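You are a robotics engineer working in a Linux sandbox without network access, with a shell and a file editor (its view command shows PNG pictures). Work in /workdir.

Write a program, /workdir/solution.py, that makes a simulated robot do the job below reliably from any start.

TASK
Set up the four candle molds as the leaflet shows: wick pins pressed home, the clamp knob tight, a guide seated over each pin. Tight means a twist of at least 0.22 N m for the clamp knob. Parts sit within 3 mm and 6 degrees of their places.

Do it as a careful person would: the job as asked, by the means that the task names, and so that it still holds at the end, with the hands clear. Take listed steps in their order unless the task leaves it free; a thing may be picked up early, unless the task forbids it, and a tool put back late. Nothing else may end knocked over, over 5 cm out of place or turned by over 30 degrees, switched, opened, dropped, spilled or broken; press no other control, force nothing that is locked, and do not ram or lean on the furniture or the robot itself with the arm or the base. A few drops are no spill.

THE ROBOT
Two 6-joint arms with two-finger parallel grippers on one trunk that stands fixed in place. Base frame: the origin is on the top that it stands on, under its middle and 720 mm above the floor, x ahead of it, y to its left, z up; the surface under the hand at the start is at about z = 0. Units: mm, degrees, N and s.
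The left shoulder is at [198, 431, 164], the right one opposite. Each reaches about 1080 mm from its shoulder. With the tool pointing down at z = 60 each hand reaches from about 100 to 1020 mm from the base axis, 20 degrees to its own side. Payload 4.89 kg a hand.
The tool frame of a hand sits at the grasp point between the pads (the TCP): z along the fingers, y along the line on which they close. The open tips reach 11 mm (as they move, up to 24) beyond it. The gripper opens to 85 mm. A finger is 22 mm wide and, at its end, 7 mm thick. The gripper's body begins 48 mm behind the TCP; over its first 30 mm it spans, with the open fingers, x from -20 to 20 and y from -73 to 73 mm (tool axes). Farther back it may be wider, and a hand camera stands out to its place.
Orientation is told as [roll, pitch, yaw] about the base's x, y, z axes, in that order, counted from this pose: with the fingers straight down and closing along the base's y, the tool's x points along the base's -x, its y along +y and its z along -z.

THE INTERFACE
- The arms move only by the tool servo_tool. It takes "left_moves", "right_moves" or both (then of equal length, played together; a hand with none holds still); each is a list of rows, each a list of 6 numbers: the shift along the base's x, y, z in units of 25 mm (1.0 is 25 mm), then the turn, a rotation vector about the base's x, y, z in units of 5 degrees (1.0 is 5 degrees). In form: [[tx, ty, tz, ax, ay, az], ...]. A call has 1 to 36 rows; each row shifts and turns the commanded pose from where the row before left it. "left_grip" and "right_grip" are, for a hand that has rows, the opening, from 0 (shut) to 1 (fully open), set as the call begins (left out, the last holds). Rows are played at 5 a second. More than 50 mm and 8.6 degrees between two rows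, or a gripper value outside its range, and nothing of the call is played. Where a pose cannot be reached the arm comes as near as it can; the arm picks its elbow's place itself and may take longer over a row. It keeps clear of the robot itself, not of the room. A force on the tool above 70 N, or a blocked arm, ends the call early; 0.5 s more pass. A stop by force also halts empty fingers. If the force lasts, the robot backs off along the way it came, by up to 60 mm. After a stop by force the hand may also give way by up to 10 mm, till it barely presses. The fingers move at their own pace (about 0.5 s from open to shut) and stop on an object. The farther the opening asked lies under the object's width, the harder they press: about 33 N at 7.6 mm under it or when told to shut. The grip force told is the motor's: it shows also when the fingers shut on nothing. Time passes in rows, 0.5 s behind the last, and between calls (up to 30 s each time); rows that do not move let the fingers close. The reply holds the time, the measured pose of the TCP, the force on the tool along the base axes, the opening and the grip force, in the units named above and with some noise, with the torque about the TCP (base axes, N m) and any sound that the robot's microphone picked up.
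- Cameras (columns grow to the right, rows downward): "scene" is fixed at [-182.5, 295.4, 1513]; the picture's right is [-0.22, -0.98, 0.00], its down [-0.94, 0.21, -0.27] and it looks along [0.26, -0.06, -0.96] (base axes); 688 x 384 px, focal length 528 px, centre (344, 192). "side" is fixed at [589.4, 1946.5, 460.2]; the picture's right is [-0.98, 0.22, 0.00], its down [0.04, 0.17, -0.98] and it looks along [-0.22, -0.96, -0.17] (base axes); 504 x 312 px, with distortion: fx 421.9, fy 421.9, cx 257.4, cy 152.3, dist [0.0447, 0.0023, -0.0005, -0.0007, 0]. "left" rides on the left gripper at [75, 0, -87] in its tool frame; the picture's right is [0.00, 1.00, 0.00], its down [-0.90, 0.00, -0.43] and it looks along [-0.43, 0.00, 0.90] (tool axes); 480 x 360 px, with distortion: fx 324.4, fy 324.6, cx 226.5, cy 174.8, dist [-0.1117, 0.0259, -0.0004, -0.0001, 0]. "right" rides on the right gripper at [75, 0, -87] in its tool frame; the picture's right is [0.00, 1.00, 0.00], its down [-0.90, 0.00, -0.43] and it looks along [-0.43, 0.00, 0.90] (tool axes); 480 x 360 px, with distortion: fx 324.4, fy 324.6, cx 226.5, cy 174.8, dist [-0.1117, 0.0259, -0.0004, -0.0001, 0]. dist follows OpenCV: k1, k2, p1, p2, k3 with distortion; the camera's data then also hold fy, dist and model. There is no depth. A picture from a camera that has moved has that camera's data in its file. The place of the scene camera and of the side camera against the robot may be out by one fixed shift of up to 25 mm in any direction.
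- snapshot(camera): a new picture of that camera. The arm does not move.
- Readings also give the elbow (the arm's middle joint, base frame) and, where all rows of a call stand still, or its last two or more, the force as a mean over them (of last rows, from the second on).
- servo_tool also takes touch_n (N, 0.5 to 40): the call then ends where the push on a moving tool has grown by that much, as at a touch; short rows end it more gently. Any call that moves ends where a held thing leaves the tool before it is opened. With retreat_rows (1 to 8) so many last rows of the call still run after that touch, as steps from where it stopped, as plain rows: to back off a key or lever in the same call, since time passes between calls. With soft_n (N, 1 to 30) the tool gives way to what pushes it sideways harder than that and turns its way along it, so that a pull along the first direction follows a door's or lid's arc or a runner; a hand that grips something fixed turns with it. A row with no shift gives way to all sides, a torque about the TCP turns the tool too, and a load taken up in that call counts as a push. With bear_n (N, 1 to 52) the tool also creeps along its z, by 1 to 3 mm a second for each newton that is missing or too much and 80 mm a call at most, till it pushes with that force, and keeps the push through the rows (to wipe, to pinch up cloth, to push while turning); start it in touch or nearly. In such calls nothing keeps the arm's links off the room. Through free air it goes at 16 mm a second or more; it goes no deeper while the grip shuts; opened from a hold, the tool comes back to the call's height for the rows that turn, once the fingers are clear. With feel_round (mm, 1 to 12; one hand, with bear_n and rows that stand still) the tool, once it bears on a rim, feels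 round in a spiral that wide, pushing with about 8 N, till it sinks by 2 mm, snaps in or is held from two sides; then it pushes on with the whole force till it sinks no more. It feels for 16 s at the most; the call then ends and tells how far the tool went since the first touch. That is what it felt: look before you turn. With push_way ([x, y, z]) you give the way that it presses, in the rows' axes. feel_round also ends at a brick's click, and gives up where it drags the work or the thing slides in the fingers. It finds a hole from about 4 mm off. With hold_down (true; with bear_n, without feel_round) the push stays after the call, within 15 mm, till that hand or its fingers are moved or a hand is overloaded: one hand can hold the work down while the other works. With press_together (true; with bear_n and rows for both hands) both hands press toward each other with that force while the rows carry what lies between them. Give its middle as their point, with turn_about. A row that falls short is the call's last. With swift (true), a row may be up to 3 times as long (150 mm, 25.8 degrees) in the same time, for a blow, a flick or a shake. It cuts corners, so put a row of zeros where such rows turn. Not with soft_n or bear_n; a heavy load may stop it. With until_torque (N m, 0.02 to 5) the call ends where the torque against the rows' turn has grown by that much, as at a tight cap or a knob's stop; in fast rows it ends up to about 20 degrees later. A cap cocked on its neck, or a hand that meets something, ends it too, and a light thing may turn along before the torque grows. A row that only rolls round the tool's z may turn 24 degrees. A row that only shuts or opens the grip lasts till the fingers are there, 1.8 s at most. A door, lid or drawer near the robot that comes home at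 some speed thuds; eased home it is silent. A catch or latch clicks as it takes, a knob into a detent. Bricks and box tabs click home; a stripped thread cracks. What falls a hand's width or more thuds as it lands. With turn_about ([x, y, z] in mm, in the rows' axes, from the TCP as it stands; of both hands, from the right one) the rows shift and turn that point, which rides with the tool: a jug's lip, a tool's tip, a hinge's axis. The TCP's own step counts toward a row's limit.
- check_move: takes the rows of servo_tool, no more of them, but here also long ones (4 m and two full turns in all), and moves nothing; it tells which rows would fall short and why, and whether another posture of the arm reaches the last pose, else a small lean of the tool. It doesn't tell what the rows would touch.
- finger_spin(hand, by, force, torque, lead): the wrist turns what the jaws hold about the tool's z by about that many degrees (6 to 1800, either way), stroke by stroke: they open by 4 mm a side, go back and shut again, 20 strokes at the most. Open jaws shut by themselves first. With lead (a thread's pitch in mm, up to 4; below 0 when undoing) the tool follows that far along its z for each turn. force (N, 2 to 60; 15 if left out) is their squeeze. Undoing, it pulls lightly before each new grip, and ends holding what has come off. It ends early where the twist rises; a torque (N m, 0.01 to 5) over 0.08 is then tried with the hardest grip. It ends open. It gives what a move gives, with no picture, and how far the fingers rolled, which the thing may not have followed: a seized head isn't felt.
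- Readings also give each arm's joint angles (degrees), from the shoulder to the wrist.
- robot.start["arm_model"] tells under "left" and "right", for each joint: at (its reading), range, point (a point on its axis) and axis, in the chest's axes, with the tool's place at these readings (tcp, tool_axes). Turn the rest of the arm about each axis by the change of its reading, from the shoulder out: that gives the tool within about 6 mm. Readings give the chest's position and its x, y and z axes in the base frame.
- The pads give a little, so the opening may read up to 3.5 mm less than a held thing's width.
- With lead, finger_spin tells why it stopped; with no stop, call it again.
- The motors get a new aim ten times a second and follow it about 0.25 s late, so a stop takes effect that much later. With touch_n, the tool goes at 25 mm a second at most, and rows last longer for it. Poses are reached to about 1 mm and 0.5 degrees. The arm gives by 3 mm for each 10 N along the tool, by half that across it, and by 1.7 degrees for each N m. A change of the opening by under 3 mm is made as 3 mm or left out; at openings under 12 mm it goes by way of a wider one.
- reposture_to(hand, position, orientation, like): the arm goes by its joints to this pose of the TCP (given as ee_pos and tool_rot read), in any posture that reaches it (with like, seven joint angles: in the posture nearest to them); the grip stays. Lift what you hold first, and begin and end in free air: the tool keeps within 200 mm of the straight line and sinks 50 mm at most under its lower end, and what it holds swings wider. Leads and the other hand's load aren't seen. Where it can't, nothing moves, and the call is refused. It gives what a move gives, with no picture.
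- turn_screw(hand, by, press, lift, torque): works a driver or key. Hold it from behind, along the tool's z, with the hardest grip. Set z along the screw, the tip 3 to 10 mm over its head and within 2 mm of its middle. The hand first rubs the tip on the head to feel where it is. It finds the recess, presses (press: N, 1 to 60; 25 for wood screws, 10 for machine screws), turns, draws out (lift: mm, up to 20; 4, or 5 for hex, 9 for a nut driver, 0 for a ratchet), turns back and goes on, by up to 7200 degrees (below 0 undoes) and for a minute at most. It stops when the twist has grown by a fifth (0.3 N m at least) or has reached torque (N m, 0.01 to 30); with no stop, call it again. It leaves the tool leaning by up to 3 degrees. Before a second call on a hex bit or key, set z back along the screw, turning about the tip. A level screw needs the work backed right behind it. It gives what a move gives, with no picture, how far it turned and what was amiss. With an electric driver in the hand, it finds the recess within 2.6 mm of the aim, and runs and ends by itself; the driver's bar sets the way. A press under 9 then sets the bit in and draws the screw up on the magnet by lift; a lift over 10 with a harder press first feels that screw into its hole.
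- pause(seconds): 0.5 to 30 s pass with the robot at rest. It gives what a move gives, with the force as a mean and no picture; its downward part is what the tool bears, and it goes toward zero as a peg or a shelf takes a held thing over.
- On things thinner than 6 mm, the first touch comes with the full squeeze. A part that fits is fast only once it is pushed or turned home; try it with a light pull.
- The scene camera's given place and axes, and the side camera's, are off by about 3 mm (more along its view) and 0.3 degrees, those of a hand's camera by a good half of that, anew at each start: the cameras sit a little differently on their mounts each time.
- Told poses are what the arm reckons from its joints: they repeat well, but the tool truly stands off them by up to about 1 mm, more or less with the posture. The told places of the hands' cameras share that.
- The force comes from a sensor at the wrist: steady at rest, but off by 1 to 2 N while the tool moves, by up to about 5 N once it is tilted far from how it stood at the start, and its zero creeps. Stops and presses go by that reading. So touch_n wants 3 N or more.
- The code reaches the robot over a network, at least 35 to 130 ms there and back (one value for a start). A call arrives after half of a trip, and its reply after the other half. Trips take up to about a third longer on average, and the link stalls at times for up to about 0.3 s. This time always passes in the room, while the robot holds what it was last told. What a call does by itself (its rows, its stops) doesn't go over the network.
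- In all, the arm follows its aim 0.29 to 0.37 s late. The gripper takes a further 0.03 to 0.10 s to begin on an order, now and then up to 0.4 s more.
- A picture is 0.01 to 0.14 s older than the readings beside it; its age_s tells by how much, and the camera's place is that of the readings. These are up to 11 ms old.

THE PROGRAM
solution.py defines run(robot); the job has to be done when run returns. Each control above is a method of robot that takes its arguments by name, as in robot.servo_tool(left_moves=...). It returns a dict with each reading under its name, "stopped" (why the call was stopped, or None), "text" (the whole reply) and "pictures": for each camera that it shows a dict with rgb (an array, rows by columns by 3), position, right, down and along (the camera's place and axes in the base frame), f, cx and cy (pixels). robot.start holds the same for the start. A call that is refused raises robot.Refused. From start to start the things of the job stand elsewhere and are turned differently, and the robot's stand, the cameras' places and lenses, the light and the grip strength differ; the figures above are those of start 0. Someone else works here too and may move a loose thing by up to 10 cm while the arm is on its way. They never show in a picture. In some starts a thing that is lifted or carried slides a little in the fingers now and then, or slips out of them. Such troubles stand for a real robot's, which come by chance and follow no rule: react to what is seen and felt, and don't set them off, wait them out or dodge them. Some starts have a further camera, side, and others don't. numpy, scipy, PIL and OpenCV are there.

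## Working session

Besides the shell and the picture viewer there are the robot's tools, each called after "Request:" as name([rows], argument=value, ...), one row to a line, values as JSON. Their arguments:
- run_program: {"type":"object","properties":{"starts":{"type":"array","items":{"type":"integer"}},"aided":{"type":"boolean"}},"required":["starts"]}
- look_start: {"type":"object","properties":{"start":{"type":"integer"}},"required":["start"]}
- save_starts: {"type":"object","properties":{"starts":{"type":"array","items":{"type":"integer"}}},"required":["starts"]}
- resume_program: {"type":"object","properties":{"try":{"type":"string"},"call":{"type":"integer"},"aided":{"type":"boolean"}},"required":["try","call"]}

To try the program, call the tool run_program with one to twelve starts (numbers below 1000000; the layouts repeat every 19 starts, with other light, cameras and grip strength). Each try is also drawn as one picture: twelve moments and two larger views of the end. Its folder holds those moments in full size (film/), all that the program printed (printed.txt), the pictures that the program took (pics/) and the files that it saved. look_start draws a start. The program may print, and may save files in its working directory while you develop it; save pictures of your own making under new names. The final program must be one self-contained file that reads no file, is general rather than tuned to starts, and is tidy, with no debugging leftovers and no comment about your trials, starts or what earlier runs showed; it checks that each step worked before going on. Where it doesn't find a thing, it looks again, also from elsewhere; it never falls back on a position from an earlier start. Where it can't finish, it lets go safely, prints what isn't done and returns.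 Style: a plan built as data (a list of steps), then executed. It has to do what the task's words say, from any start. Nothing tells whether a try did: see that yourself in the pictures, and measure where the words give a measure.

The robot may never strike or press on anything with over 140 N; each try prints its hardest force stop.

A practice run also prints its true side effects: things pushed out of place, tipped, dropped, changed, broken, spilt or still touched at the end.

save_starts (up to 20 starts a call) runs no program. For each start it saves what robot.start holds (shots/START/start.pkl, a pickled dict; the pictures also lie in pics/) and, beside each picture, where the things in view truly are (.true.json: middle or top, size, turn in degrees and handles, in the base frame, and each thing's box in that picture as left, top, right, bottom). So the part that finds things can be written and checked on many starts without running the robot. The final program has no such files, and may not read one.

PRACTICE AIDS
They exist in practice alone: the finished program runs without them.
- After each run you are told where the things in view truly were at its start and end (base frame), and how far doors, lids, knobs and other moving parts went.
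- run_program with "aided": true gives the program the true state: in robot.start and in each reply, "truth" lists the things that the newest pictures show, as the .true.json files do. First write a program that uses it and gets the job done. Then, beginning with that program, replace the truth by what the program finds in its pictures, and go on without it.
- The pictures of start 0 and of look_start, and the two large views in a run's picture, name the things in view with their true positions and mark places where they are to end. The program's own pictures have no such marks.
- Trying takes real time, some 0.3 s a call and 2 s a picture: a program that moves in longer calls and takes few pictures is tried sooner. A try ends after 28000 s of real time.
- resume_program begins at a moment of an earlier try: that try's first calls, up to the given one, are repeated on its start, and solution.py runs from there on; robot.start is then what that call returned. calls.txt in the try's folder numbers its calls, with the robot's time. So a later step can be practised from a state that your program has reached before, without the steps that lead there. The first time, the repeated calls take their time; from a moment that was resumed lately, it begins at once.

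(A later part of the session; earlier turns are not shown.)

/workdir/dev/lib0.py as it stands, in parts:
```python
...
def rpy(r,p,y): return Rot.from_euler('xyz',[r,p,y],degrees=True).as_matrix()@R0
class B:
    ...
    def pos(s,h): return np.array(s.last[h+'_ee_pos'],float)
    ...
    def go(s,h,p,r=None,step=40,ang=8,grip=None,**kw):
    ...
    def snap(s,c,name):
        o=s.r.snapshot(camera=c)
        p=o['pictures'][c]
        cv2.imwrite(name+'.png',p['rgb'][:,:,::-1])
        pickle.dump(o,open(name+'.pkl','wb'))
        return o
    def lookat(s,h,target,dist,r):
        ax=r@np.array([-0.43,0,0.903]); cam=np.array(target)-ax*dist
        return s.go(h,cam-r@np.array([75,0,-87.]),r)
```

```bash
cd /workdir; ls runs/003_start1 runs/003_start1/pics | head -80; cut -c1-900 runs/003_start1/printed.txt; cat runs/003_start1/calls.txt | cut -c1-200|head; python3 -c "
import cv2,numpy as np
ims=[cv2.imread(f'runs/003_start1/leaf{k}.png')[::-1,::-1] for k in range(9)]
cv2.imwrite('dev/a.png',np.vstack([np.hstack(ims[i*3:i*3+3][::-1]) for i in range(3)]))"
```

```text
runs/003_start1:
calls.txt
film
film.png
leaf0.pkl
leaf0.png
leaf1.pkl
leaf1.png
leaf2.pkl
leaf2.png
leaf3.pkl
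leaf3.png
leaf4.pkl
leaf4.png
leaf5.pkl
leaf5.png
leaf6.pkl
leaf6.png
leaf7.pkl
leaf7.png
leaf8.pkl
leaf8.png
pics
printed.txt
solution.py

runs/003_start1/pics:
000_left.json
000_left.png
000_right.json
000_right.png
000_scene.json
000_scene.png
000_side.json
000_side.png
006_right.json
006_right.png
008_right.json
008_right.png
010_right.json
010_right.png
013_right.json
013_right.png
015_right.json
015_right.png
017_right.json
017_right.png
020_right.json
020_right.png
022_right.json
022_right.png
024_right.json
024_right.png
['Refused', 'start']
[{"name": "mold base", "centre": [393.0, -41.0, 62.0], "size": [170.0, 170.0, 124.0], "yaw": -71.0, "tilt": 0, "foot_top_z": [0.0, 124.0]}, {"name": "rubber seal", "centre": [497.0, 318.0, 12.0], "size": [54.0, 54.0, 23.0], "yaw": -162.0, "tilt": 0, "foot_top_z": [0.0, 23.0]}, {"name": "mold tube", "centre": [178.0, 41.0, 38.0], "size": [54.0, 54.0, 75.0], "yaw": 72.0, "tilt": 0, "foot_top_z": [0.0, 75.0]}, {"name": "pin guide", "centre": [474.0, -252.0, 10.0], "size": [56.0, 16.0, 19.0], "yaw": 150.0, "tilt": 0, "foot_top_z": [0.0, 19.0]}, {"name": "rubber seal", "centre": [316.0, 163.0, 12.0], "size": [54.0, 54.0, 23.0], "yaw": -102.0, "tilt": 0, "foot_top_z": [0.0, 23.0]}, {"name": "mold tube", "centre": [72.0, 133.0, 38.0], "size": [54.0, 54.0, 75.0], "yaw": -57.0, "tilt": 0, "foot_top_z": [0.0, 75.0]}, {"name": "pin guide", "centre": [495.0, -320.0, 10.0], "size": [56.0, 16.0, 19.0]
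go left [400 350 350] -> [400.1, 349.9, 349.5] [-0.1, -0.2, 0.0] F [-0.1, -0.1, 0.7] w 85.1 None [] 1.8
clock: 1.8
left_ee_pos: [400.1, 349.9, 349.5]
left_tool_rot: [-0.1, -0.2, 0.0]
left_ft_force: [-0.1, -0.1, 0.7]
left_moment: [0.03, -0.01, 0.0]
left_grip_width: 85.1
left_finger_force: 0.1
left_joint angles: [-11.1, -23.6, 0.0, 108.1, 84.6, 89.9, -11.1]
left_elbow: [-106.0, 380.1, 553.1]
right_ee_pos: [505.7, -243.1, 397.8]
right_tool_rot: [0.0, 0.0, 0.0]
right_ft_force: [0.0, 0.0, 0.1]
right_moment: [-0.01, 0.0, 0.0]
right_grip_width: 85.1
right_finger_force: 0.0
right_joint angles: [5.4, -3.8, 0.0, 86.2, 82.4, 90.0, 5.5]
right_elbow: [31.1, -416.0, 588.1]
left joints allow a turn about the tool's z of: [160.0, -180.0]
chest position: [-0.0, 0.1, 164.1]
chest axes: [[1.0, 0.0001, 0.0], [-0.0001, 1.0, 0.0], [0.0, 0.0, 1.0]]
dict_keys(['stopped', 'text', 'clock', 'left_ee_pos', 'left_tool_rot', 'left_ft_force', 'left_moment', 'left_grip_width', 'left_finger_force', 'left_joint angles', 'left_elbow', 'right_ee_pos', 'right_tool_rot', 'right_ft_force', 'right_moment', 'right_grip_width', 'right_finger_force', 'right_joint angles', 'right_elbow', "left joints allow a turn about the tool's z of", 'chest position', 'chest axes', 'truth', 'pictures'])
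go right [ 430 -240  400] -> [430.1, -240.1, 400.4] [0.0, -0.1, -0.1] F [0.0, 0.9, 0.1] w 85.1 None [] 2.9
go right [430 -50 400] -> [429.5, -50.2, 399.2] [-0.2, 0.0, 0.0] F [-0.1, 0.5, -0.4] w 85.1 None [] 4.6
go right [ 630.2 -130.   268.8] -> [631.1, -130.2, 269.1] [0.2, -24.7, 0.0] F [0.6, 0.8, -1.1] w 85.1 None [] 6.8
go right [630.2  -2.  268.8] -> [630.1, -1.9, 268.9] [0.0, -25.4, -0.1] F [0.9, 0.6, -1.7] w 85.1 None [] 8.3
go right [630.2 130.  268.8] -> [630.2, 130.4, 268.9] [-0.3, -25.0, 0.1] F [0.6, 1.0, -1.8] w 85.1 None [] 9.9
go right [ 588.2 -130.   208.8] -> [587.7, -130.7, 209.0] [0.3, -24.8, 0.0] F [0.5, 0.9, -1.6] w 85.1 None [] 12.1
go right [588.2  -2.  208.8] -> [588.3, -1.7, 209.1] [0.1, -24.8, 0.0] F [0.2, 0.6, -1.4] w 85.1 None [] 13.7
go right [588.2 130.  208.8] -> [588.5, 130.2, 208.6] [-0.2, -25.3, 0.0] F [0.2, 0.6, -2.1] w 85.1 None [] 15.3
go right [ 548.2 -130.   138.8] -> [548.2, -130.6, 138.5] [0.1, -25.1, 0.1] F [0.0, 1.1, -1.9] w 85.1 None [] 17.5
go right [548.2  -2.  138.8] -> [547.9, -2.1, 139.1] [-0.2, -25.1, 0.1] F [0.4, 0.7, -1.3] w 85.1 None [] 19.1
go right [548.2 130.  138.8] -> [548.1, 130.2, 138.2] [0.2, -24.7, -0.5] F [0.3, 0.1, -1.3] w 85.1 None [] 20.7
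{'stopped': None, 'text': 'right hand would fall short: row 2 (row 2: joint 2 at its end (1 is at the shoulder); short by 745.0 mm and 0.0 degrees; no clear posture reaches the last pose from here)', 'right hand would fall short': 'row 2 (row 2: joint 2 at its end (1 is at the shoulder); short by 745.0 mm and 0.0 degrees; no clear posture reaches the last pose from here)', 'truth': [{'name': 'mold base', 'centre': [393.0, -41.0, 62.0], 'size': [170.0, 170.0, 124.0], 'yaw': -71.0, 'tilt': 0, 'foot_top_z': [0.0, 124.0]}, {'name': 'rubber seal', 'centre': [497.0, 318.0, 12.0], 'size': [54.0, 54.0, 23.0], 'yaw': -162.0, 'tilt': 0, 'foot_top_z': [0.0, 23.0]}, {'name': 'mold tube', 'centre': [178.0, 41.0, 38.0], 'size': [54.0, 54.0, 75.0], 'yaw': 72.0, 'tilt': 0, 'foot_top_z': [0.0, 75.0]}, {'name': 'pin guide', 'centre': [474.0, -252.0, 10.0], 'size': [56.0, 16.0, 19.0], 'yaw': 150.0, 'tilt':
{'stopped': None, 'text': 'clock: 21.8\nleft_ee_pos: [400.4, 350.0, 349.6]\nleft_tool_rot: [0.0, 0.0, 0.0]\nleft_ft_force: [-0.2, -0.5, -0.1]\nleft_mean force: [-0.15, -0.29, 0.09]\nleft_moment: [0.1, -0.03, -0.01]\nleft_grip_width: 85.1\nleft_finger_force: 0.0\nleft_joint angles: [-11.1, -23.5, 0.0, 108.0, 84.5, 90.0, -11.1]\nleft_elbow: [-104.9, 381.2, 554.0]\nright_ee_pos: [548.2, 130.1, 138.3]\nright_tool_rot: [0.4, -24.7, -0.5]\nright_ft_force: [0.5, -0.2, -1.5]\nright_mean force: [0.45, -0.06, -1.37]\nright_moment: [0.03, -0.05, -0.01]\nright_grip_width: 85.1\nright_finger_force: 0.1\nright_joint angles: [43.3, 32.0, 0.0, 88.3, 139.0, 106.5, 41.0]\nright_elbow: [219.1, -260.0, 524.0]\nchest position: [-0.0, 0.1, 164.1]\nchest axes: [[1.0, 0.0, 0.0], [0.0, 1.0, 0.0], [0.0, 0.0, 1.0]]', 'clock': 21.8, 'left_ee_pos': [400.4, 350.0, 349.6], 'left_tool_rot': [0.0, 0.0, 0.0], 'left_ft_fo
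1 1.8 s servo_tool
2 2.9 s servo_tool
3 4.6 s servo_tool
4 6.8 s servo_tool
5 6.8 s snapshot
6 8.3 s servo_tool
7 8.4 s snapshot
8 9.9 s servo_tool
9 10.0 s snapshot
10 12.1 s servo_tool
```

View /workdir/dev/a.png

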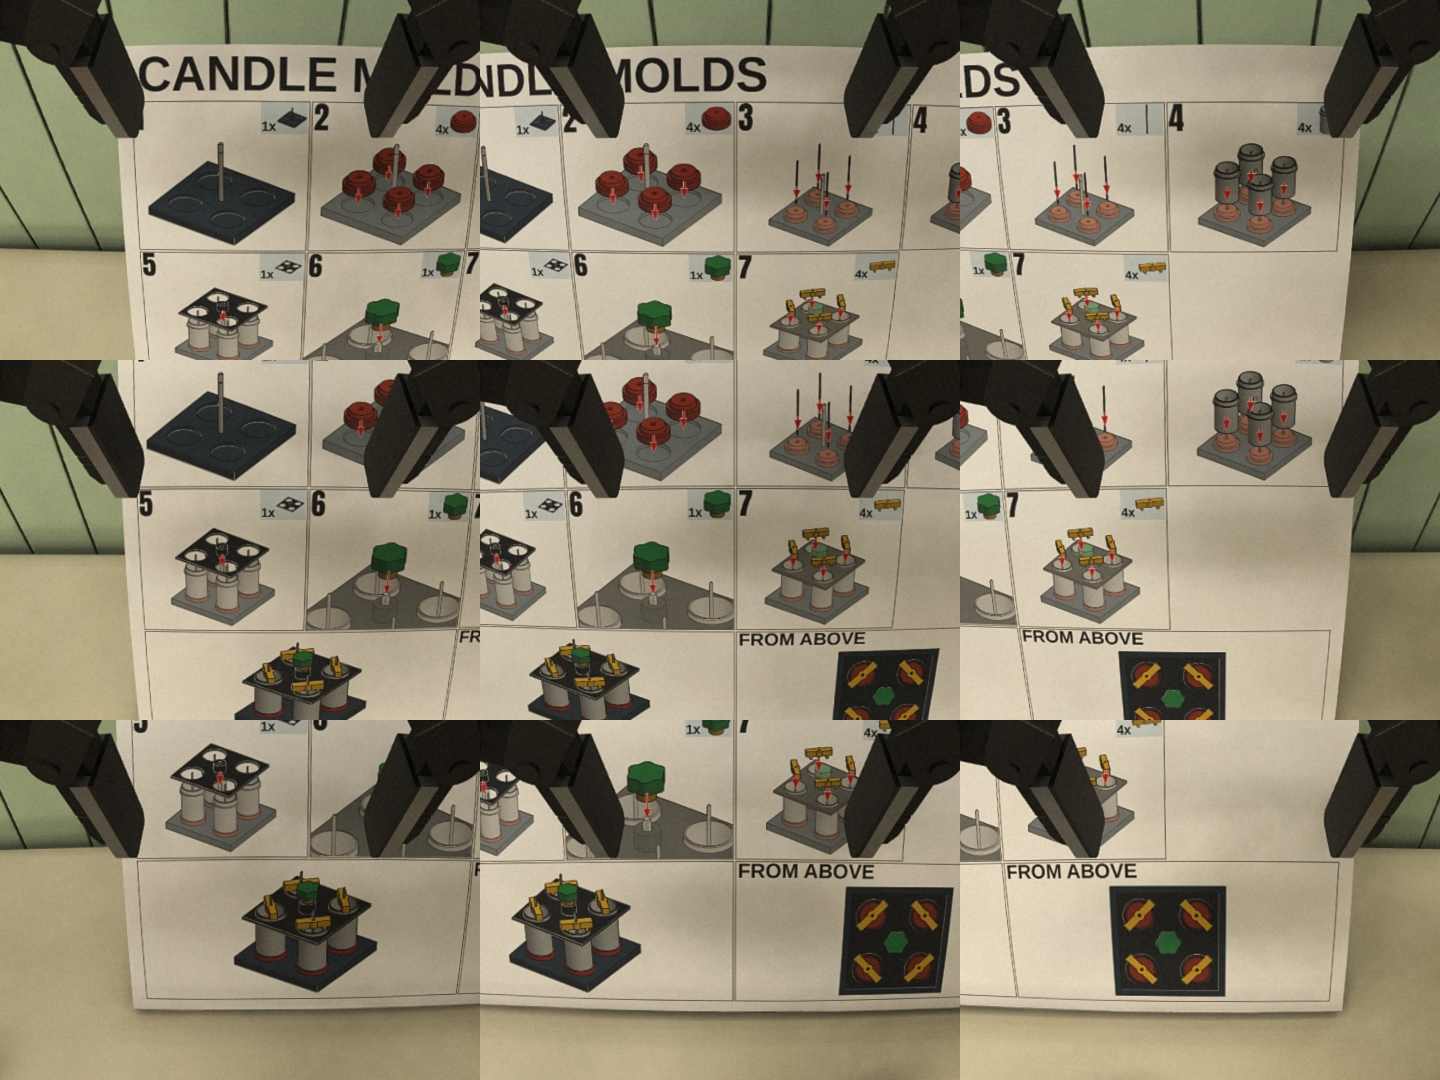

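```bash
cd /workdir; cat dev/lib0.py > solution.py; cat >> solution.py <<'E'
def run(robot):
    b=B(robot)
    o=b.go('left',[450,600,400])
    b.go('right',[430,-240,400])
    b.go('right',[430,-50,400])
    r=rpy(0,-25,0)
    k=0
    for (x,y,z) in [(668,50,187),(668,-50,187),(668,-150,187),(622,150,120),(622,50,120),(622,-50,120),(583,100,55),(583,-100,55)]:
        b.lookat('right',[x,y,z],135,r)
        b.snap('right',f'leaf{k}'); k+=1
    b.go('right',[430,-100,300],rpy(0,0,0))
    # parts
    def views(name,t,h,d,specs):
        for i,(pitch,yaw) in enumerate(specs):
            r=rpy(0,pitch,yaw)
            p=b.pos(h); b.go(h,[p[0],p[1],260])
            ax=r@np.array([-0.43,0,0.903]); q=np.array(t)-ax*d-r@np.array([75,0,-87.])
            b.go(h,[q[0],q[1],260],r)
            b.go(h,q,r)
            b.snap(h,f'{name}{i}')
        p=b.pos(h); b.go(h,[p[0],p[1],260])
    views('guide',[474,-252,10],'right',150,[(25,0),(0,60),(-25,60),(-25,-30)])
    views('plate',[263,-395,12],'right',190,[(0,0),(-25,-90)])
    views('base',[393,-41,60],'right',250,[(25,0),(0,0),(-30,0)])
    views('knob',[186,-38,13],'right',150,[(25,90),(0,180-30),(-20,150)])
    views('rack',[205,-205,60],'right',220,[(0,120),(-20,120)])
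    b.go('right',[430,-300,300],rpy(0,0,60))
    b.go('right',[430,-300,300],rpy(0,0,0))
    views('seal',[497,318,12],'left',150,[(25,0),(0,0),(-30,0)])
    views('tube',[273,505,50],'left',170,[(25,90),(0,90),(-30,90)])
E
```

```text
(no output)
```

Request:
run_program(starts=[1], aided=true)

```text
start 1: the program ran to its end; ended at 144 s after 109 calls; force stops 0; side effects: none; picture: runs/004_start1/film.png
truly, at the start (base frame, mm): mold base middle [393.0, -41.0, 62.0], turned -71.0 degrees; rubber seal middle [497.0, 318.0, 12.0], turned -162.0 degrees; mold tube middle [178.0, 41.0, 38.0], turned 72.0 degrees; pin guide middle [474.0, -252.0, 10.0], turned 150.0 degrees; rubber seal middle [316.0, 163.0, 12.0], turned -102.0 degrees; mold tube middle [72.0, 133.0, 38.0], turned -57.0 degrees; pin guide middle [495.0, -320.0, 10.0], turned 84.0 degrees; mold tube middle [296.0, 251.0, 38.0], turned 123.0 degrees; pin guide middle [350.0, -225.0, 10.0], turned 28.0 degrees; rubber seal middle [217.0, 348.0, 12.0], turned 15.0 degrees; mold tube middle [273.0, 505.0, 38.0], turned -100.0 degrees; pin guide middle [90.0, -100.0, 10.0], turned 38.0 degrees; clamp plate middle [263.0, -395.0, 12.0], turned -65.0 degrees; clamp knob middle [186.0, -38.0, 13.0], turned 124.0 degrees; leaflet middle [654.0, -2.0, 133.0], turned -90.0 degrees
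truly, at the end (base frame, mm): mold base middle [393.0, -41.0, 62.0], turned -71.0 degrees; rubber seal middle [454.0, 385.0, 12.0], turned -160.0 degrees; mold tube middle [178.0, 41.0, 38.0], turned 72.0 degrees; pin guide middle [474.0, -252.0, 10.0], turned 150.0 degrees; rubber seal middle [316.0, 163.0, 12.0], turned -102.0 degrees; mold tube middle [72.0, 133.0, 38.0], turned -57.0 degrees; pin guide middle [495.0, -320.0, 10.0], turned 84.0 degrees; mold tube middle [296.0, 251.0, 38.0], turned 123.0 degrees; pin guide middle [350.0, -225.0, 10.0], turned 28.0 degrees; rubber seal middle [217.0, 348.0, 12.0], turned 15.0 degrees; mold tube middle [273.0, 505.0, 38.0], turned -100.0 degrees; pin guide middle [90.0, -100.0, 10.0], turned 38.0 degrees; clamp plate middle [263.0, -395.0, 12.0], turned -65.0 degrees; clamp knob middle [186.0, -38.0, 13.0], turned 124.0 degrees; pin rack middle [218.0, -189.0, 18.0], turned -85.0 degrees; pillar candle middle [690.0, -500.0, 60.0], turned -90.0 degrees
, 120.0] F [-1.0, -0.7, -0.2] w 85.1 None [] 103.9
go right [ 430 -300  300] -> [430.8, -299.8, 300.1] [-0.1, -0.1, 59.9] F [-0.5, 0.6, 0.4] w 85.1 None [] 106.2
go right [ 430 -300  300] -> [430.1, -300.3, 299.4] [0.1, -0.1, 0.0] F [0.0, 0.2, -0.2] w 85.1 None [] 108.6
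go left [450.1 600.1 260. ] -> [450.4, 600.2, 260.3] [0.0, 0.0, 0.0] F [0.3, 0.0, 0.9] w 85.1 None [] 110.1
go left [527. 318. 260.] -> [526.7, 317.9, 260.1] [0.1, 24.9, 0.1] F [1.0, -1.0, 0.0] w 85.1 None [] 112.5
go left [527.  318.   51.5] -> [526.8, 317.8, 51.0] [-0.1, 25.0, 0.1] F [1.3, -1.1, -0.5] w 85.1 None [] 114.4
go left [526.8 317.8 260. ] -> [526.8, 317.6, 259.7] [-0.1, 24.8, 0.1] F [0.8, -1.1, -1.1] w 85.1 None [] 116.4
go left [507.5 318.  260. ] -> [508.4, 318.1, 260.4] [0.0, 0.5, -0.1] F [-0.1, -0.7, 0.3] w 85.1 None [] 117.9
go left [507.5 318.   60.5] -> [506.7, 318.1, 60.5] [-0.1, -0.1, -0.1] F [-0.4, 0.2, 0.5] w 85.1 None [] 119.7
go left [506.7 318.1 260. ] -> [506.9, 318.2, 259.7] [-0.1, -0.2, -0.1] F [0.0, -0.5, -0.2] w 85.1 None [] 121.5
go left [481.9 318.  260. ] -> [481.7, 318.1, 260.6] [0.2, -30.0, -0.1] F [-0.9, 0.7, 0.4] w 85.1 None [] 123.0
go left [481.9 318.   59.2] -> [481.5, 317.7, 59.2] [0.2, -30.0, -0.2] F [-1.0, 0.6, 1.4] w 85.1 None [] 124.9
go left [481.5 317.7 260. ] -> [481.8, 317.9, 259.5] [0.2, -30.0, -0.1] F [-1.6, 0.6, 0.1] w 85.1 None [] 126.9
go left [481.8 317.9 260. ] -> [481.9, 317.9, 259.6] [0.2, -30.0, -0.1] F [-1.3, 0.7, 0.1] w 85.1 None [] 127.9
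go left [273.  534.8 260. ] -> [271.7, 534.7, 260.5] [-0.4, 25.0, 90.0] F [-0.2, -0.9, 0.0] w 85.1 None [] 131.2
go left [273.  534.8 109.5] -> [272.8, 535.1, 109.4] [0.2, 24.9, 90.1] F [-0.1, -0.1, -0.2] w 85.1 None [] 132.8
go left [272.8 535.1 260. ] -> [273.5, 535.0, 259.7] [0.1, 24.6, 90.1] F [0.1, -0.4, -0.4] w 85.1 None [] 134.3
go left [273.  506.9 260. ] -> [273.3, 507.5, 259.8] [0.1, 0.4, 90.1] F [0.1, 0.3, -0.1] w 85.1 None [] 135.9
go left [273.  506.9 116.5] -> [272.7, 506.2, 116.8] [0.2, 0.0, 90.1] F [-0.3, 0.1, 0.1] w 85.1 None [] 137.4
go left [272.7 506.2 260. ] -> [272.8, 506.1, 259.7] [0.1, -0.1, 90.1] F [-0.3, 0.1, 0.1] w 85.1 None [] 139.0
go left [273.  473.4 260. ] -> [272.8, 474.1, 260.3] [0.1, -30.1, 90.0] F [-0.1, -0.1, 0.4] w 85.1 None [] 140.6
go left [273.  473.4 108.5] -> [272.6, 472.9, 109.0] [-0.1, -30.0, 89.9] F [-0.3, -0.3, 0.9] w 85.1 None [] 142.1
go left [272.6 472.9 260. ] -> [272.8, 472.3, 260.0] [-0.3, -29.9, 89.9] F [-0.1, 0.0, 0.3] w 85.1 None [] 143.7
```

```bash
cd /workdir; cat > dev/mont.py <<'E'
import sys,cv2,numpy as np
# usage: mont.py out cols scale flip files...
out,cols,sc,flip=sys.argv[1],int(sys.argv[2]),float(sys.argv[3]),int(sys.argv[4])
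ims=[]
for f in sys.argv[5:]:
    im=cv2.imread(f)
    if im is None: continue
    if flip: im=im[::-1,::-1]
    im=cv2.resize(im,None,fx=sc,fy=sc,interpolation=cv2.INTER_CUBIC if sc>1 else cv2.INTER_AREA)
    if ims and im.shape!=ims[0].shape: im=cv2.resize(im,ims[0].shape[1::-1])
    cv2.putText(im,f.split('/')[-1][:-4],(4,14),0,0.5,(255,0,255),1)
    ims.append(im)
while len(ims)%cols: ims.append(ims[0]*0)
cv2.imwrite(out,np.vstack([np.hstack(ims[i:i+cols]) for i in range(0,len(ims),cols)]))
E
R=runs/004_start1; python3 dev/mont.py dev/a.png 2 1.5 1 $R/leaf{0,1,2,3}.png;python3 dev/mont.py dev/b.png 2 1.5 1 $R/leaf{4,5,6,7}.png; python3 dev/mont.py dev/c.png 3 1 1 $R/guide?.png $R/plate?.png $R/base?.png;  python3 dev/mont.py dev/d.png 3 1 1 $R/knob?.png $R/seal?.png $R/tube?.png $R/rack?.png
```

```text
(no output)
```

View /workdir/dev/a.png

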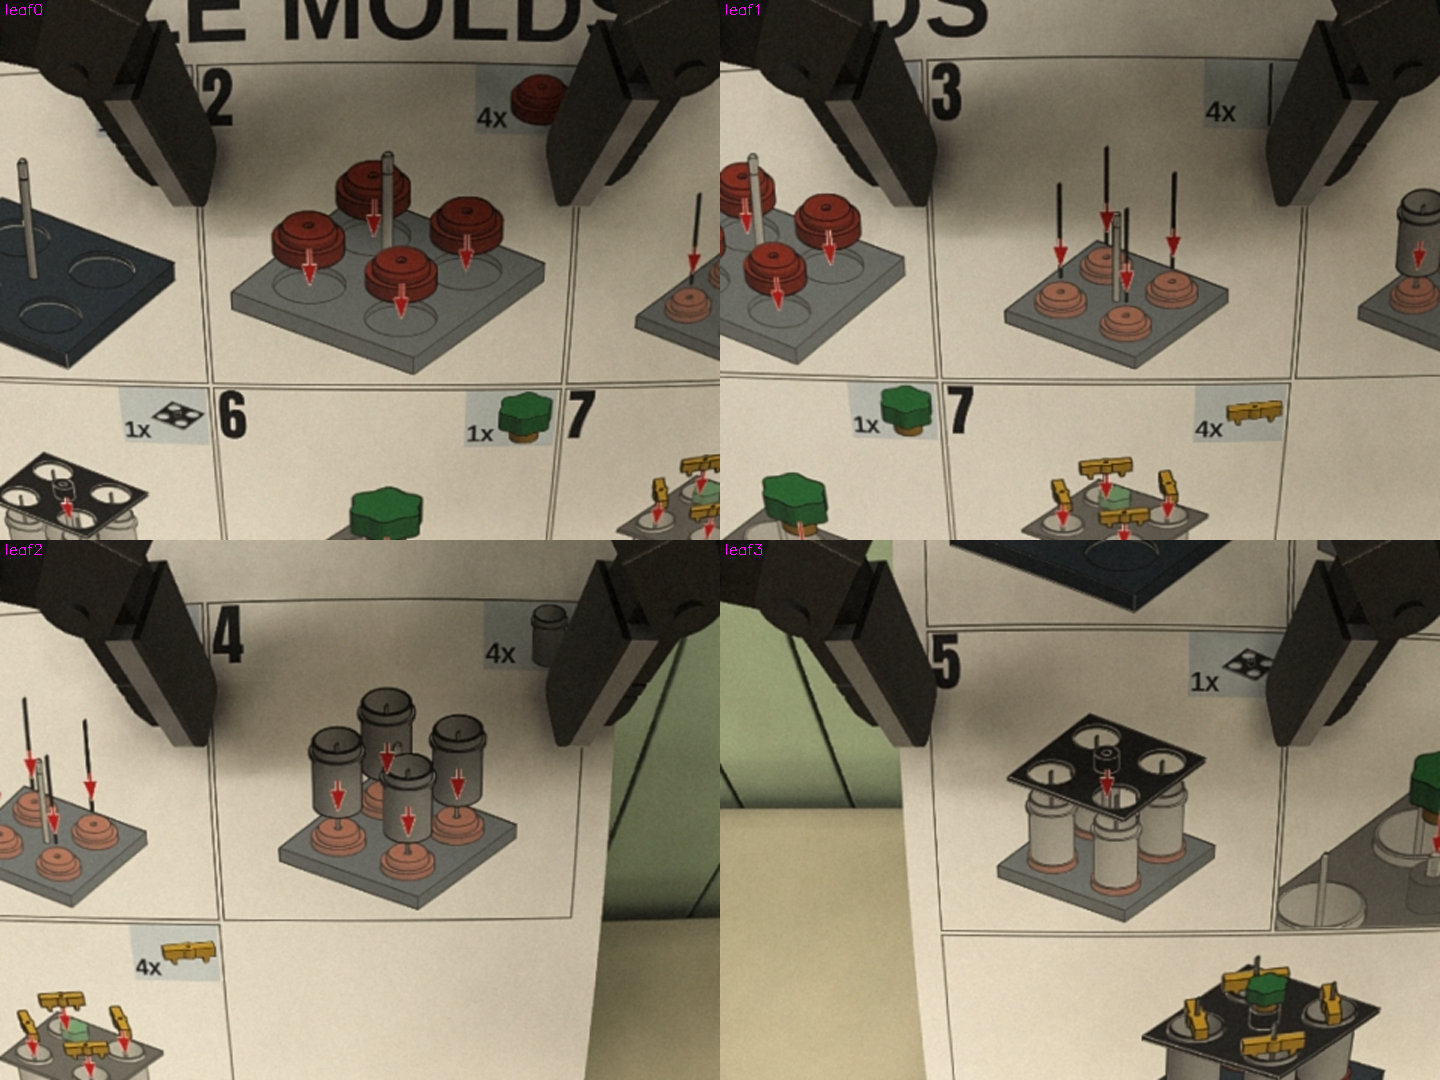

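View /workdir/dev/b.png

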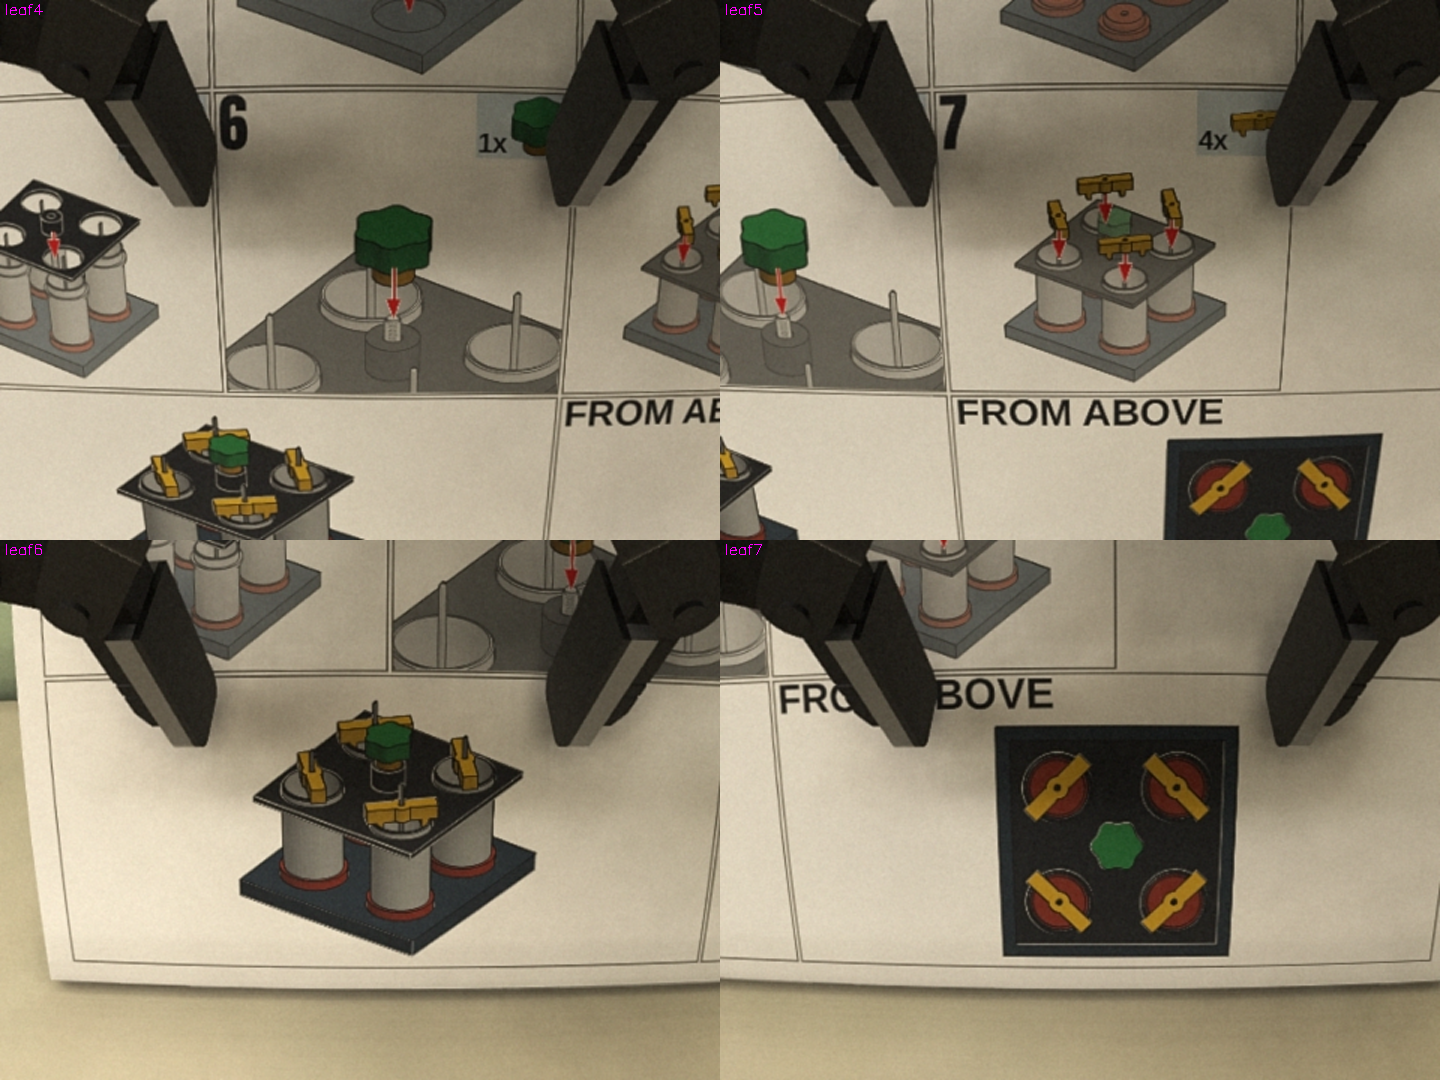

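View /workdir/dev/c.png

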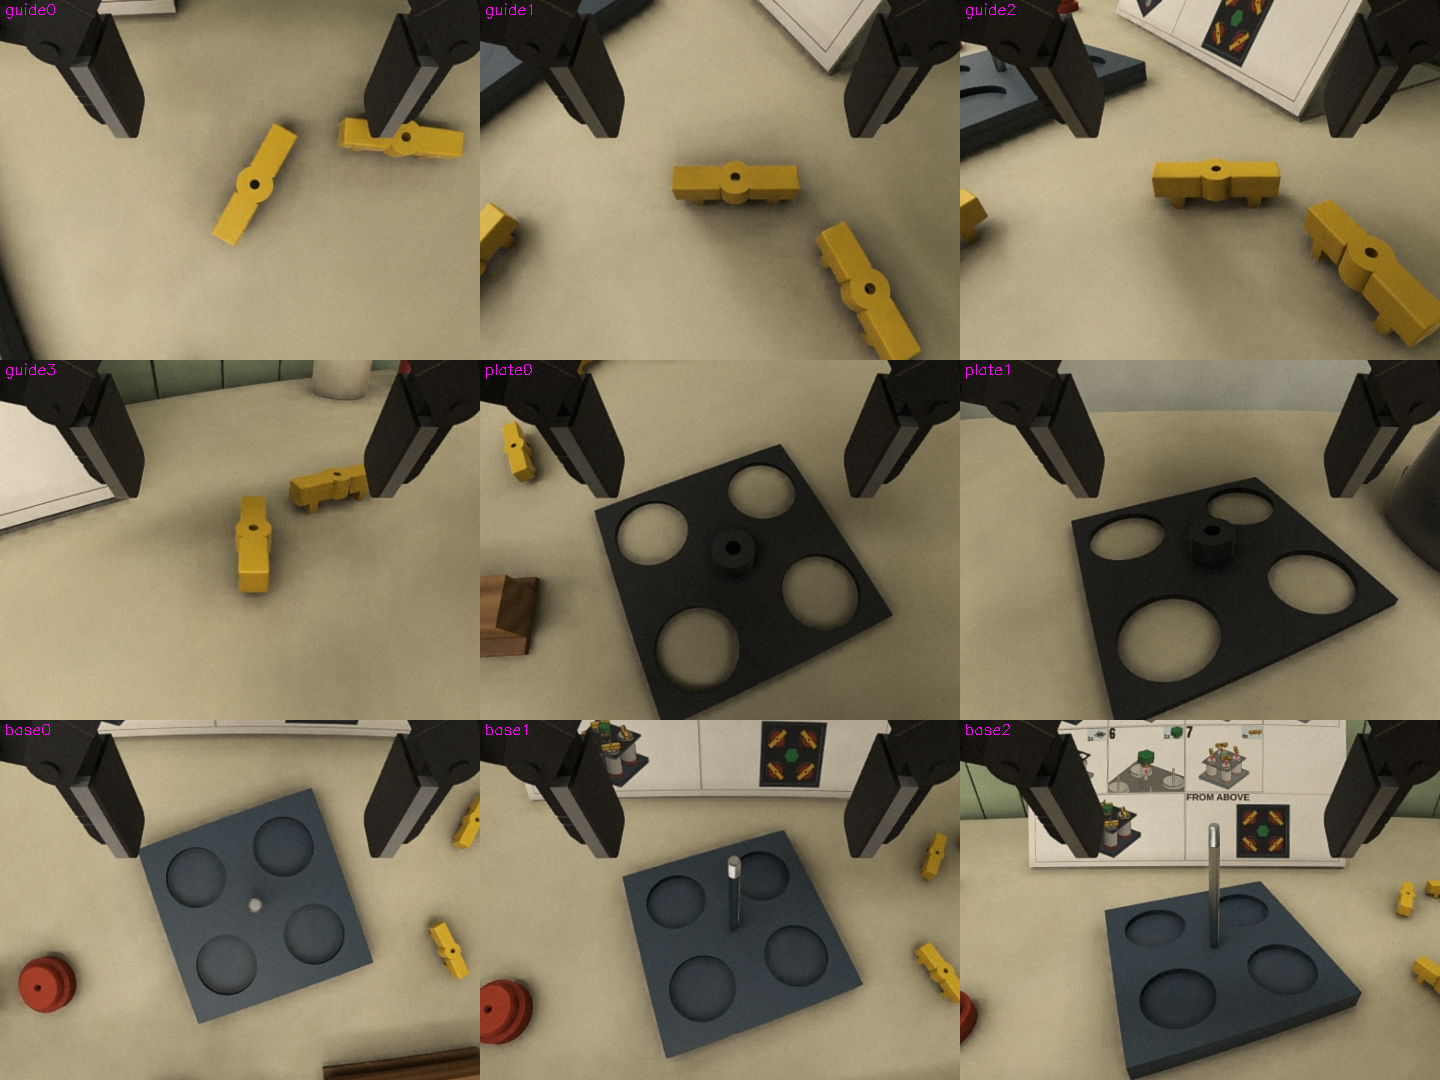

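View /workdir/dev/d.png

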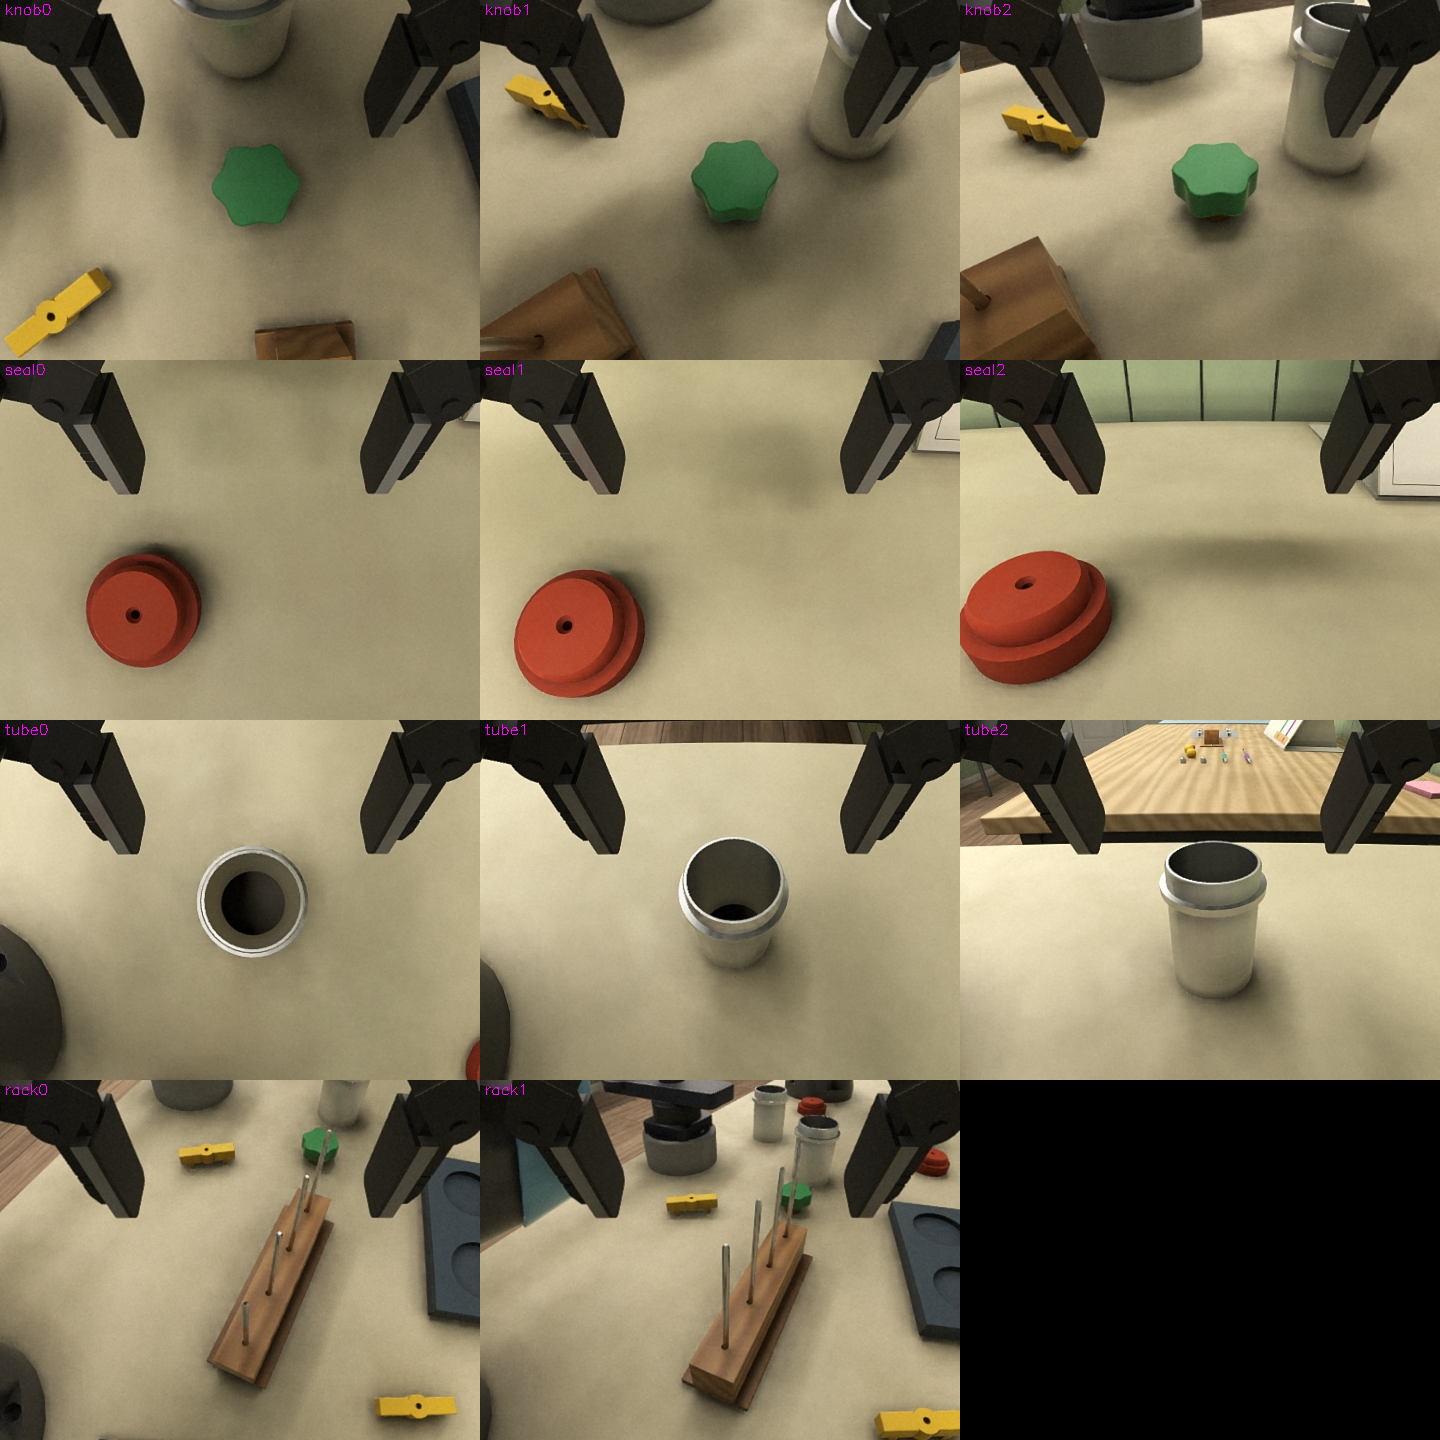

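View /workdir/runs/004_start1/film.png

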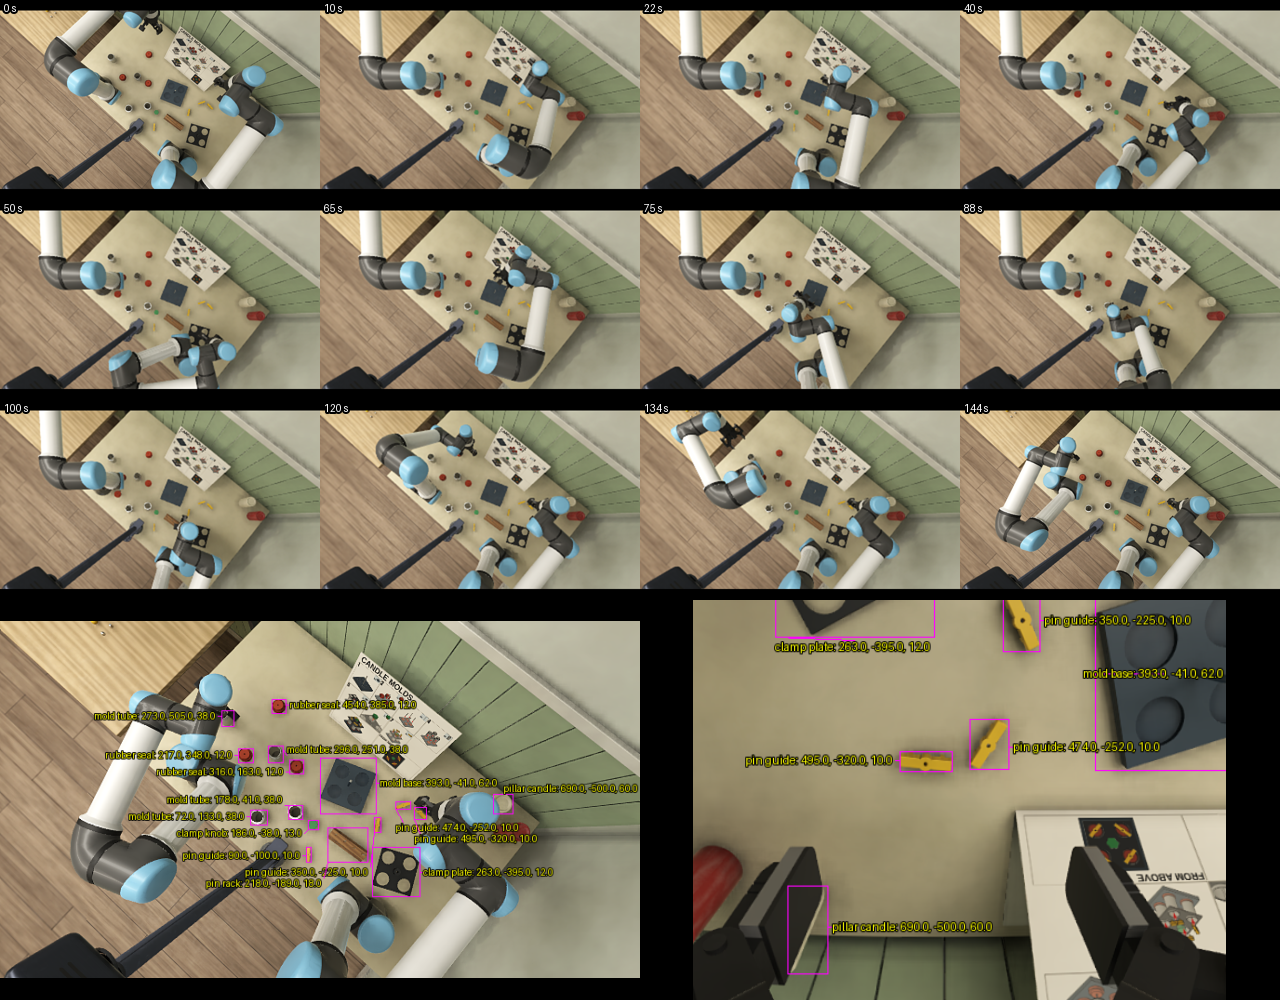

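```bash
cd /workdir; ls runs/004_start1/film; python3 - <<'E'
import pickle,glob
seen={}
for f in sorted(glob.glob('runs/004_start1/*.pkl')):
    o=pickle.load(open(f,'rb'))
    for t in o.get('truth',[]):
        seen[(t['name'],tuple(t['centre']))]=t
for k in sorted(seen): print(seen[k])
print(o.keys()); print(o['text'])
E
python3 - <<'E'
import json,glob
for f in glob.glob('/workdir/shots/14/pics/*scene.true.json'):
    for t in json.load(open(f))['things']:
        if 'tube' in t['name']: print(t)
E
```

```text
00_0s.png
01_10s.png
02_22s.png
03_40s.png
04_50s.png
05_65s.png
06_75s.png
07_88s.png
08_100s.png
09_120s.png
10_134s.png
11_144s.png
{'name': 'clamp knob', 'centre': [186.0, -38.0, 13.0], 'size': [38.0, 34.0, 26.0], 'yaw': 124.0, 'tilt': 0, 'foot_top_z': [0.0, 26.0]}
{'name': 'clamp plate', 'centre': [263.0, -395.0, 12.0], 'size': [150.0, 150.0, 23.0], 'yaw': -65.0, 'tilt': 0, 'foot_top_z': [0.0, 23.0]}
{'name': 'leaflet', 'centre': [654.0, -2.0, 133.0], 'size': [420.0, 193.0, 265.0], 'yaw': -90.0, 'tilt': 0, 'foot_top_z': [0.0, 265.0]}
{'name': 'leaflet', 'centre': [656.0, -3.0, 133.0], 'size': [420.0, 193.0, 265.0], 'yaw': -90.0, 'tilt': 0, 'foot_top_z': [0.0, 265.0]}
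{'name': 'mold base', 'centre': [393.0, -41.0, 62.0], 'size': [170.0, 170.0, 124.0], 'yaw': -71.0, 'tilt': 0, 'foot_top_z': [0.0, 124.0]}
{'name': 'mold tube', 'centre': [72.0, 133.0, 38.0], 'size': [54.0, 54.0, 75.0], 'yaw': -57.0, 'tilt': 0, 'foot_top_z': [0.0, 75.0]}
{'name': 'mold tube', 'centre': [178.0, 41.0, 38.0], 'size': [54.0, 54.0, 75.0], 'yaw': 72.0, 'tilt': 0, 'foot_top_z': [0.0, 75.0]}
{'name': 'mold tube', 'centre': [273.0, 505.0, 38.0], 'size': [54.0, 54.0, 75.0], 'yaw': -100.0, 'tilt': 0, 'foot_top_z': [0.0, 75.0]}
{'name': 'mold tube', 'centre': [296.0, 251.0, 38.0], 'size': [54.0, 54.0, 75.0], 'yaw': 123.0, 'tilt': 0, 'foot_top_z': [0.0, 75.0]}
{'name': 'pillar candle', 'centre': [690.0, -500.0, 60.0], 'size': [68.0, 68.0, 119.0], 'yaw': -90.0, 'tilt': 0, 'foot_top_z': [0.0, 119.0]}
{'name': 'pin guide', 'centre': [90.0, -100.0, 10.0], 'size': [56.0, 16.0, 19.0], 'yaw': 38.0, 'tilt': 0, 'foot_top_z': [0.0, 19.0]}
{'name': 'pin guide', 'centre': [350.0, -225.0, 10.0], 'size': [56.0, 16.0, 19.0], 'yaw': 28.0, 'tilt': 0, 'foot_top_z': [0.0, 19.0]}
{'name': 'pin guide', 'centre': [474.0, -252.0, 10.0], 'size': [56.0, 16.0, 19.0], 'yaw': 150.0, 'tilt': 0, 'foot_top_z': [0.0, 19.0]}
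{'name': 'pin guide', 'centre': [495.0, -320.0, 10.0], 'size': [56.0, 16.0, 19.0], 'yaw': 84.0, 'tilt': 0, 'foot_top_z': [0.0, 19.0]}
{'name': 'pin rack', 'centre': [218.0, -189.0, 18.0], 'size': [160.0, 50.0, 35.0], 'yaw': -85.0, 'tilt': 0, 'foot_top_z': [0.0, 35.0]}
{'name': 'rubber seal', 'centre': [92.0, 286.0, 12.0], 'size': [54.0, 54.0, 23.0], 'yaw': 107.0, 'tilt': 0, 'foot_top_z': [0.0, 23.0]}
{'name': 'rubber seal', 'centre': [217.0, 348.0, 12.0], 'size': [54.0, 54.0, 23.0], 'yaw': 15.0, 'tilt': 0, 'foot_top_z': [0.0, 23.0]}
{'name': 'rubber seal', 'centre': [316.0, 163.0, 12.0], 'size': [54.0, 54.0, 23.0], 'yaw': -102.0, 'tilt': 0, 'foot_top_z': [0.0, 23.0]}
{'name': 'rubber seal', 'centre': [454.0, 385.0, 12.0], 'size': [54.0, 54.0, 23.0], 'yaw': -160.0, 'tilt': 0, 'foot_top_z': [0.0, 23.0]}
{'name': 'rubber seal', 'centre': [464.0, 370.0, 12.0], 'size': [54.0, 54.0, 23.0], 'yaw': -160.0, 'tilt': 0, 'foot_top_z': [0.0, 23.0]}
{'name': 'rubber seal', 'centre': [497.0, 318.0, 12.0], 'size': [54.0, 54.0, 23.0], 'yaw': -162.0, 'tilt': 0, 'foot_top_z': [0.0, 23.0]}
{'name': 'wick pin', 'centre': [213.0, -128.0, 63.0], 'size': [4.0, 4.0, 115.0], 'yaw': -85.0, 'tilt': 1, 'foot_top_z': [5.0, 120.0]}
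{'name': 'wick pin', 'centre': [217.0, -168.0, 63.0], 'size': [4.0, 4.0, 115.0], 'yaw': -85.0, 'tilt': 1, 'foot_top_z': [5.0, 120.0]}
{'name': 'wick pin', 'centre': [220.0, -208.0, 63.0], 'size': [4.0, 4.0, 115.0], 'yaw': -85.0, 'tilt': 1, 'foot_top_z': [5.0, 120.0]}
{'name': 'wick pin', 'centre': [224.0, -248.0, 63.0], 'size': [4.0, 4.0, 115.0], 'yaw': -85.0, 'tilt': 1, 'foot_top_z': [5.0, 120.0]}
dict_keys(['stopped', 'text', 'taken', 'truth', 'pictures'])
taken
{'name': 'mold tube', 'centre': [365.0, -231.0, 38.0], 'size': [54.0, 54.0, 75.0], 'yaw': -96.0, 'tilt': 0, 'foot_top_z': [0.0, 75.0], 'box': [404, 145, 425, 169]}
{'name': 'mold tube', 'centre': [299.0, 341.0, 26.0], 'size': [54.0, 54.0, 75.0], 'yaw': -104.0, 'tilt': 87, 'foot_top_z': [-14.0, 66.0], 'box': [197, 163, 223, 194]}
{'name': 'mold tube', 'centre': [395.0, 207.0, 38.0], 'size': [54.0, 54.0, 75.0], 'yaw': 95.0, 'tilt': 0, 'foot_top_z': [0.0, 75.0], 'box': [247, 133, 270, 158]}
{'name': 'mold tube', 'centre': [291.0, 392.0, 38.0], 'size': [54.0, 54.0, 75.0], 'yaw': 152.0, 'tilt': 0, 'foot_top_z': [0.0, 75.0], 'box': [177, 168, 201, 192]}
```

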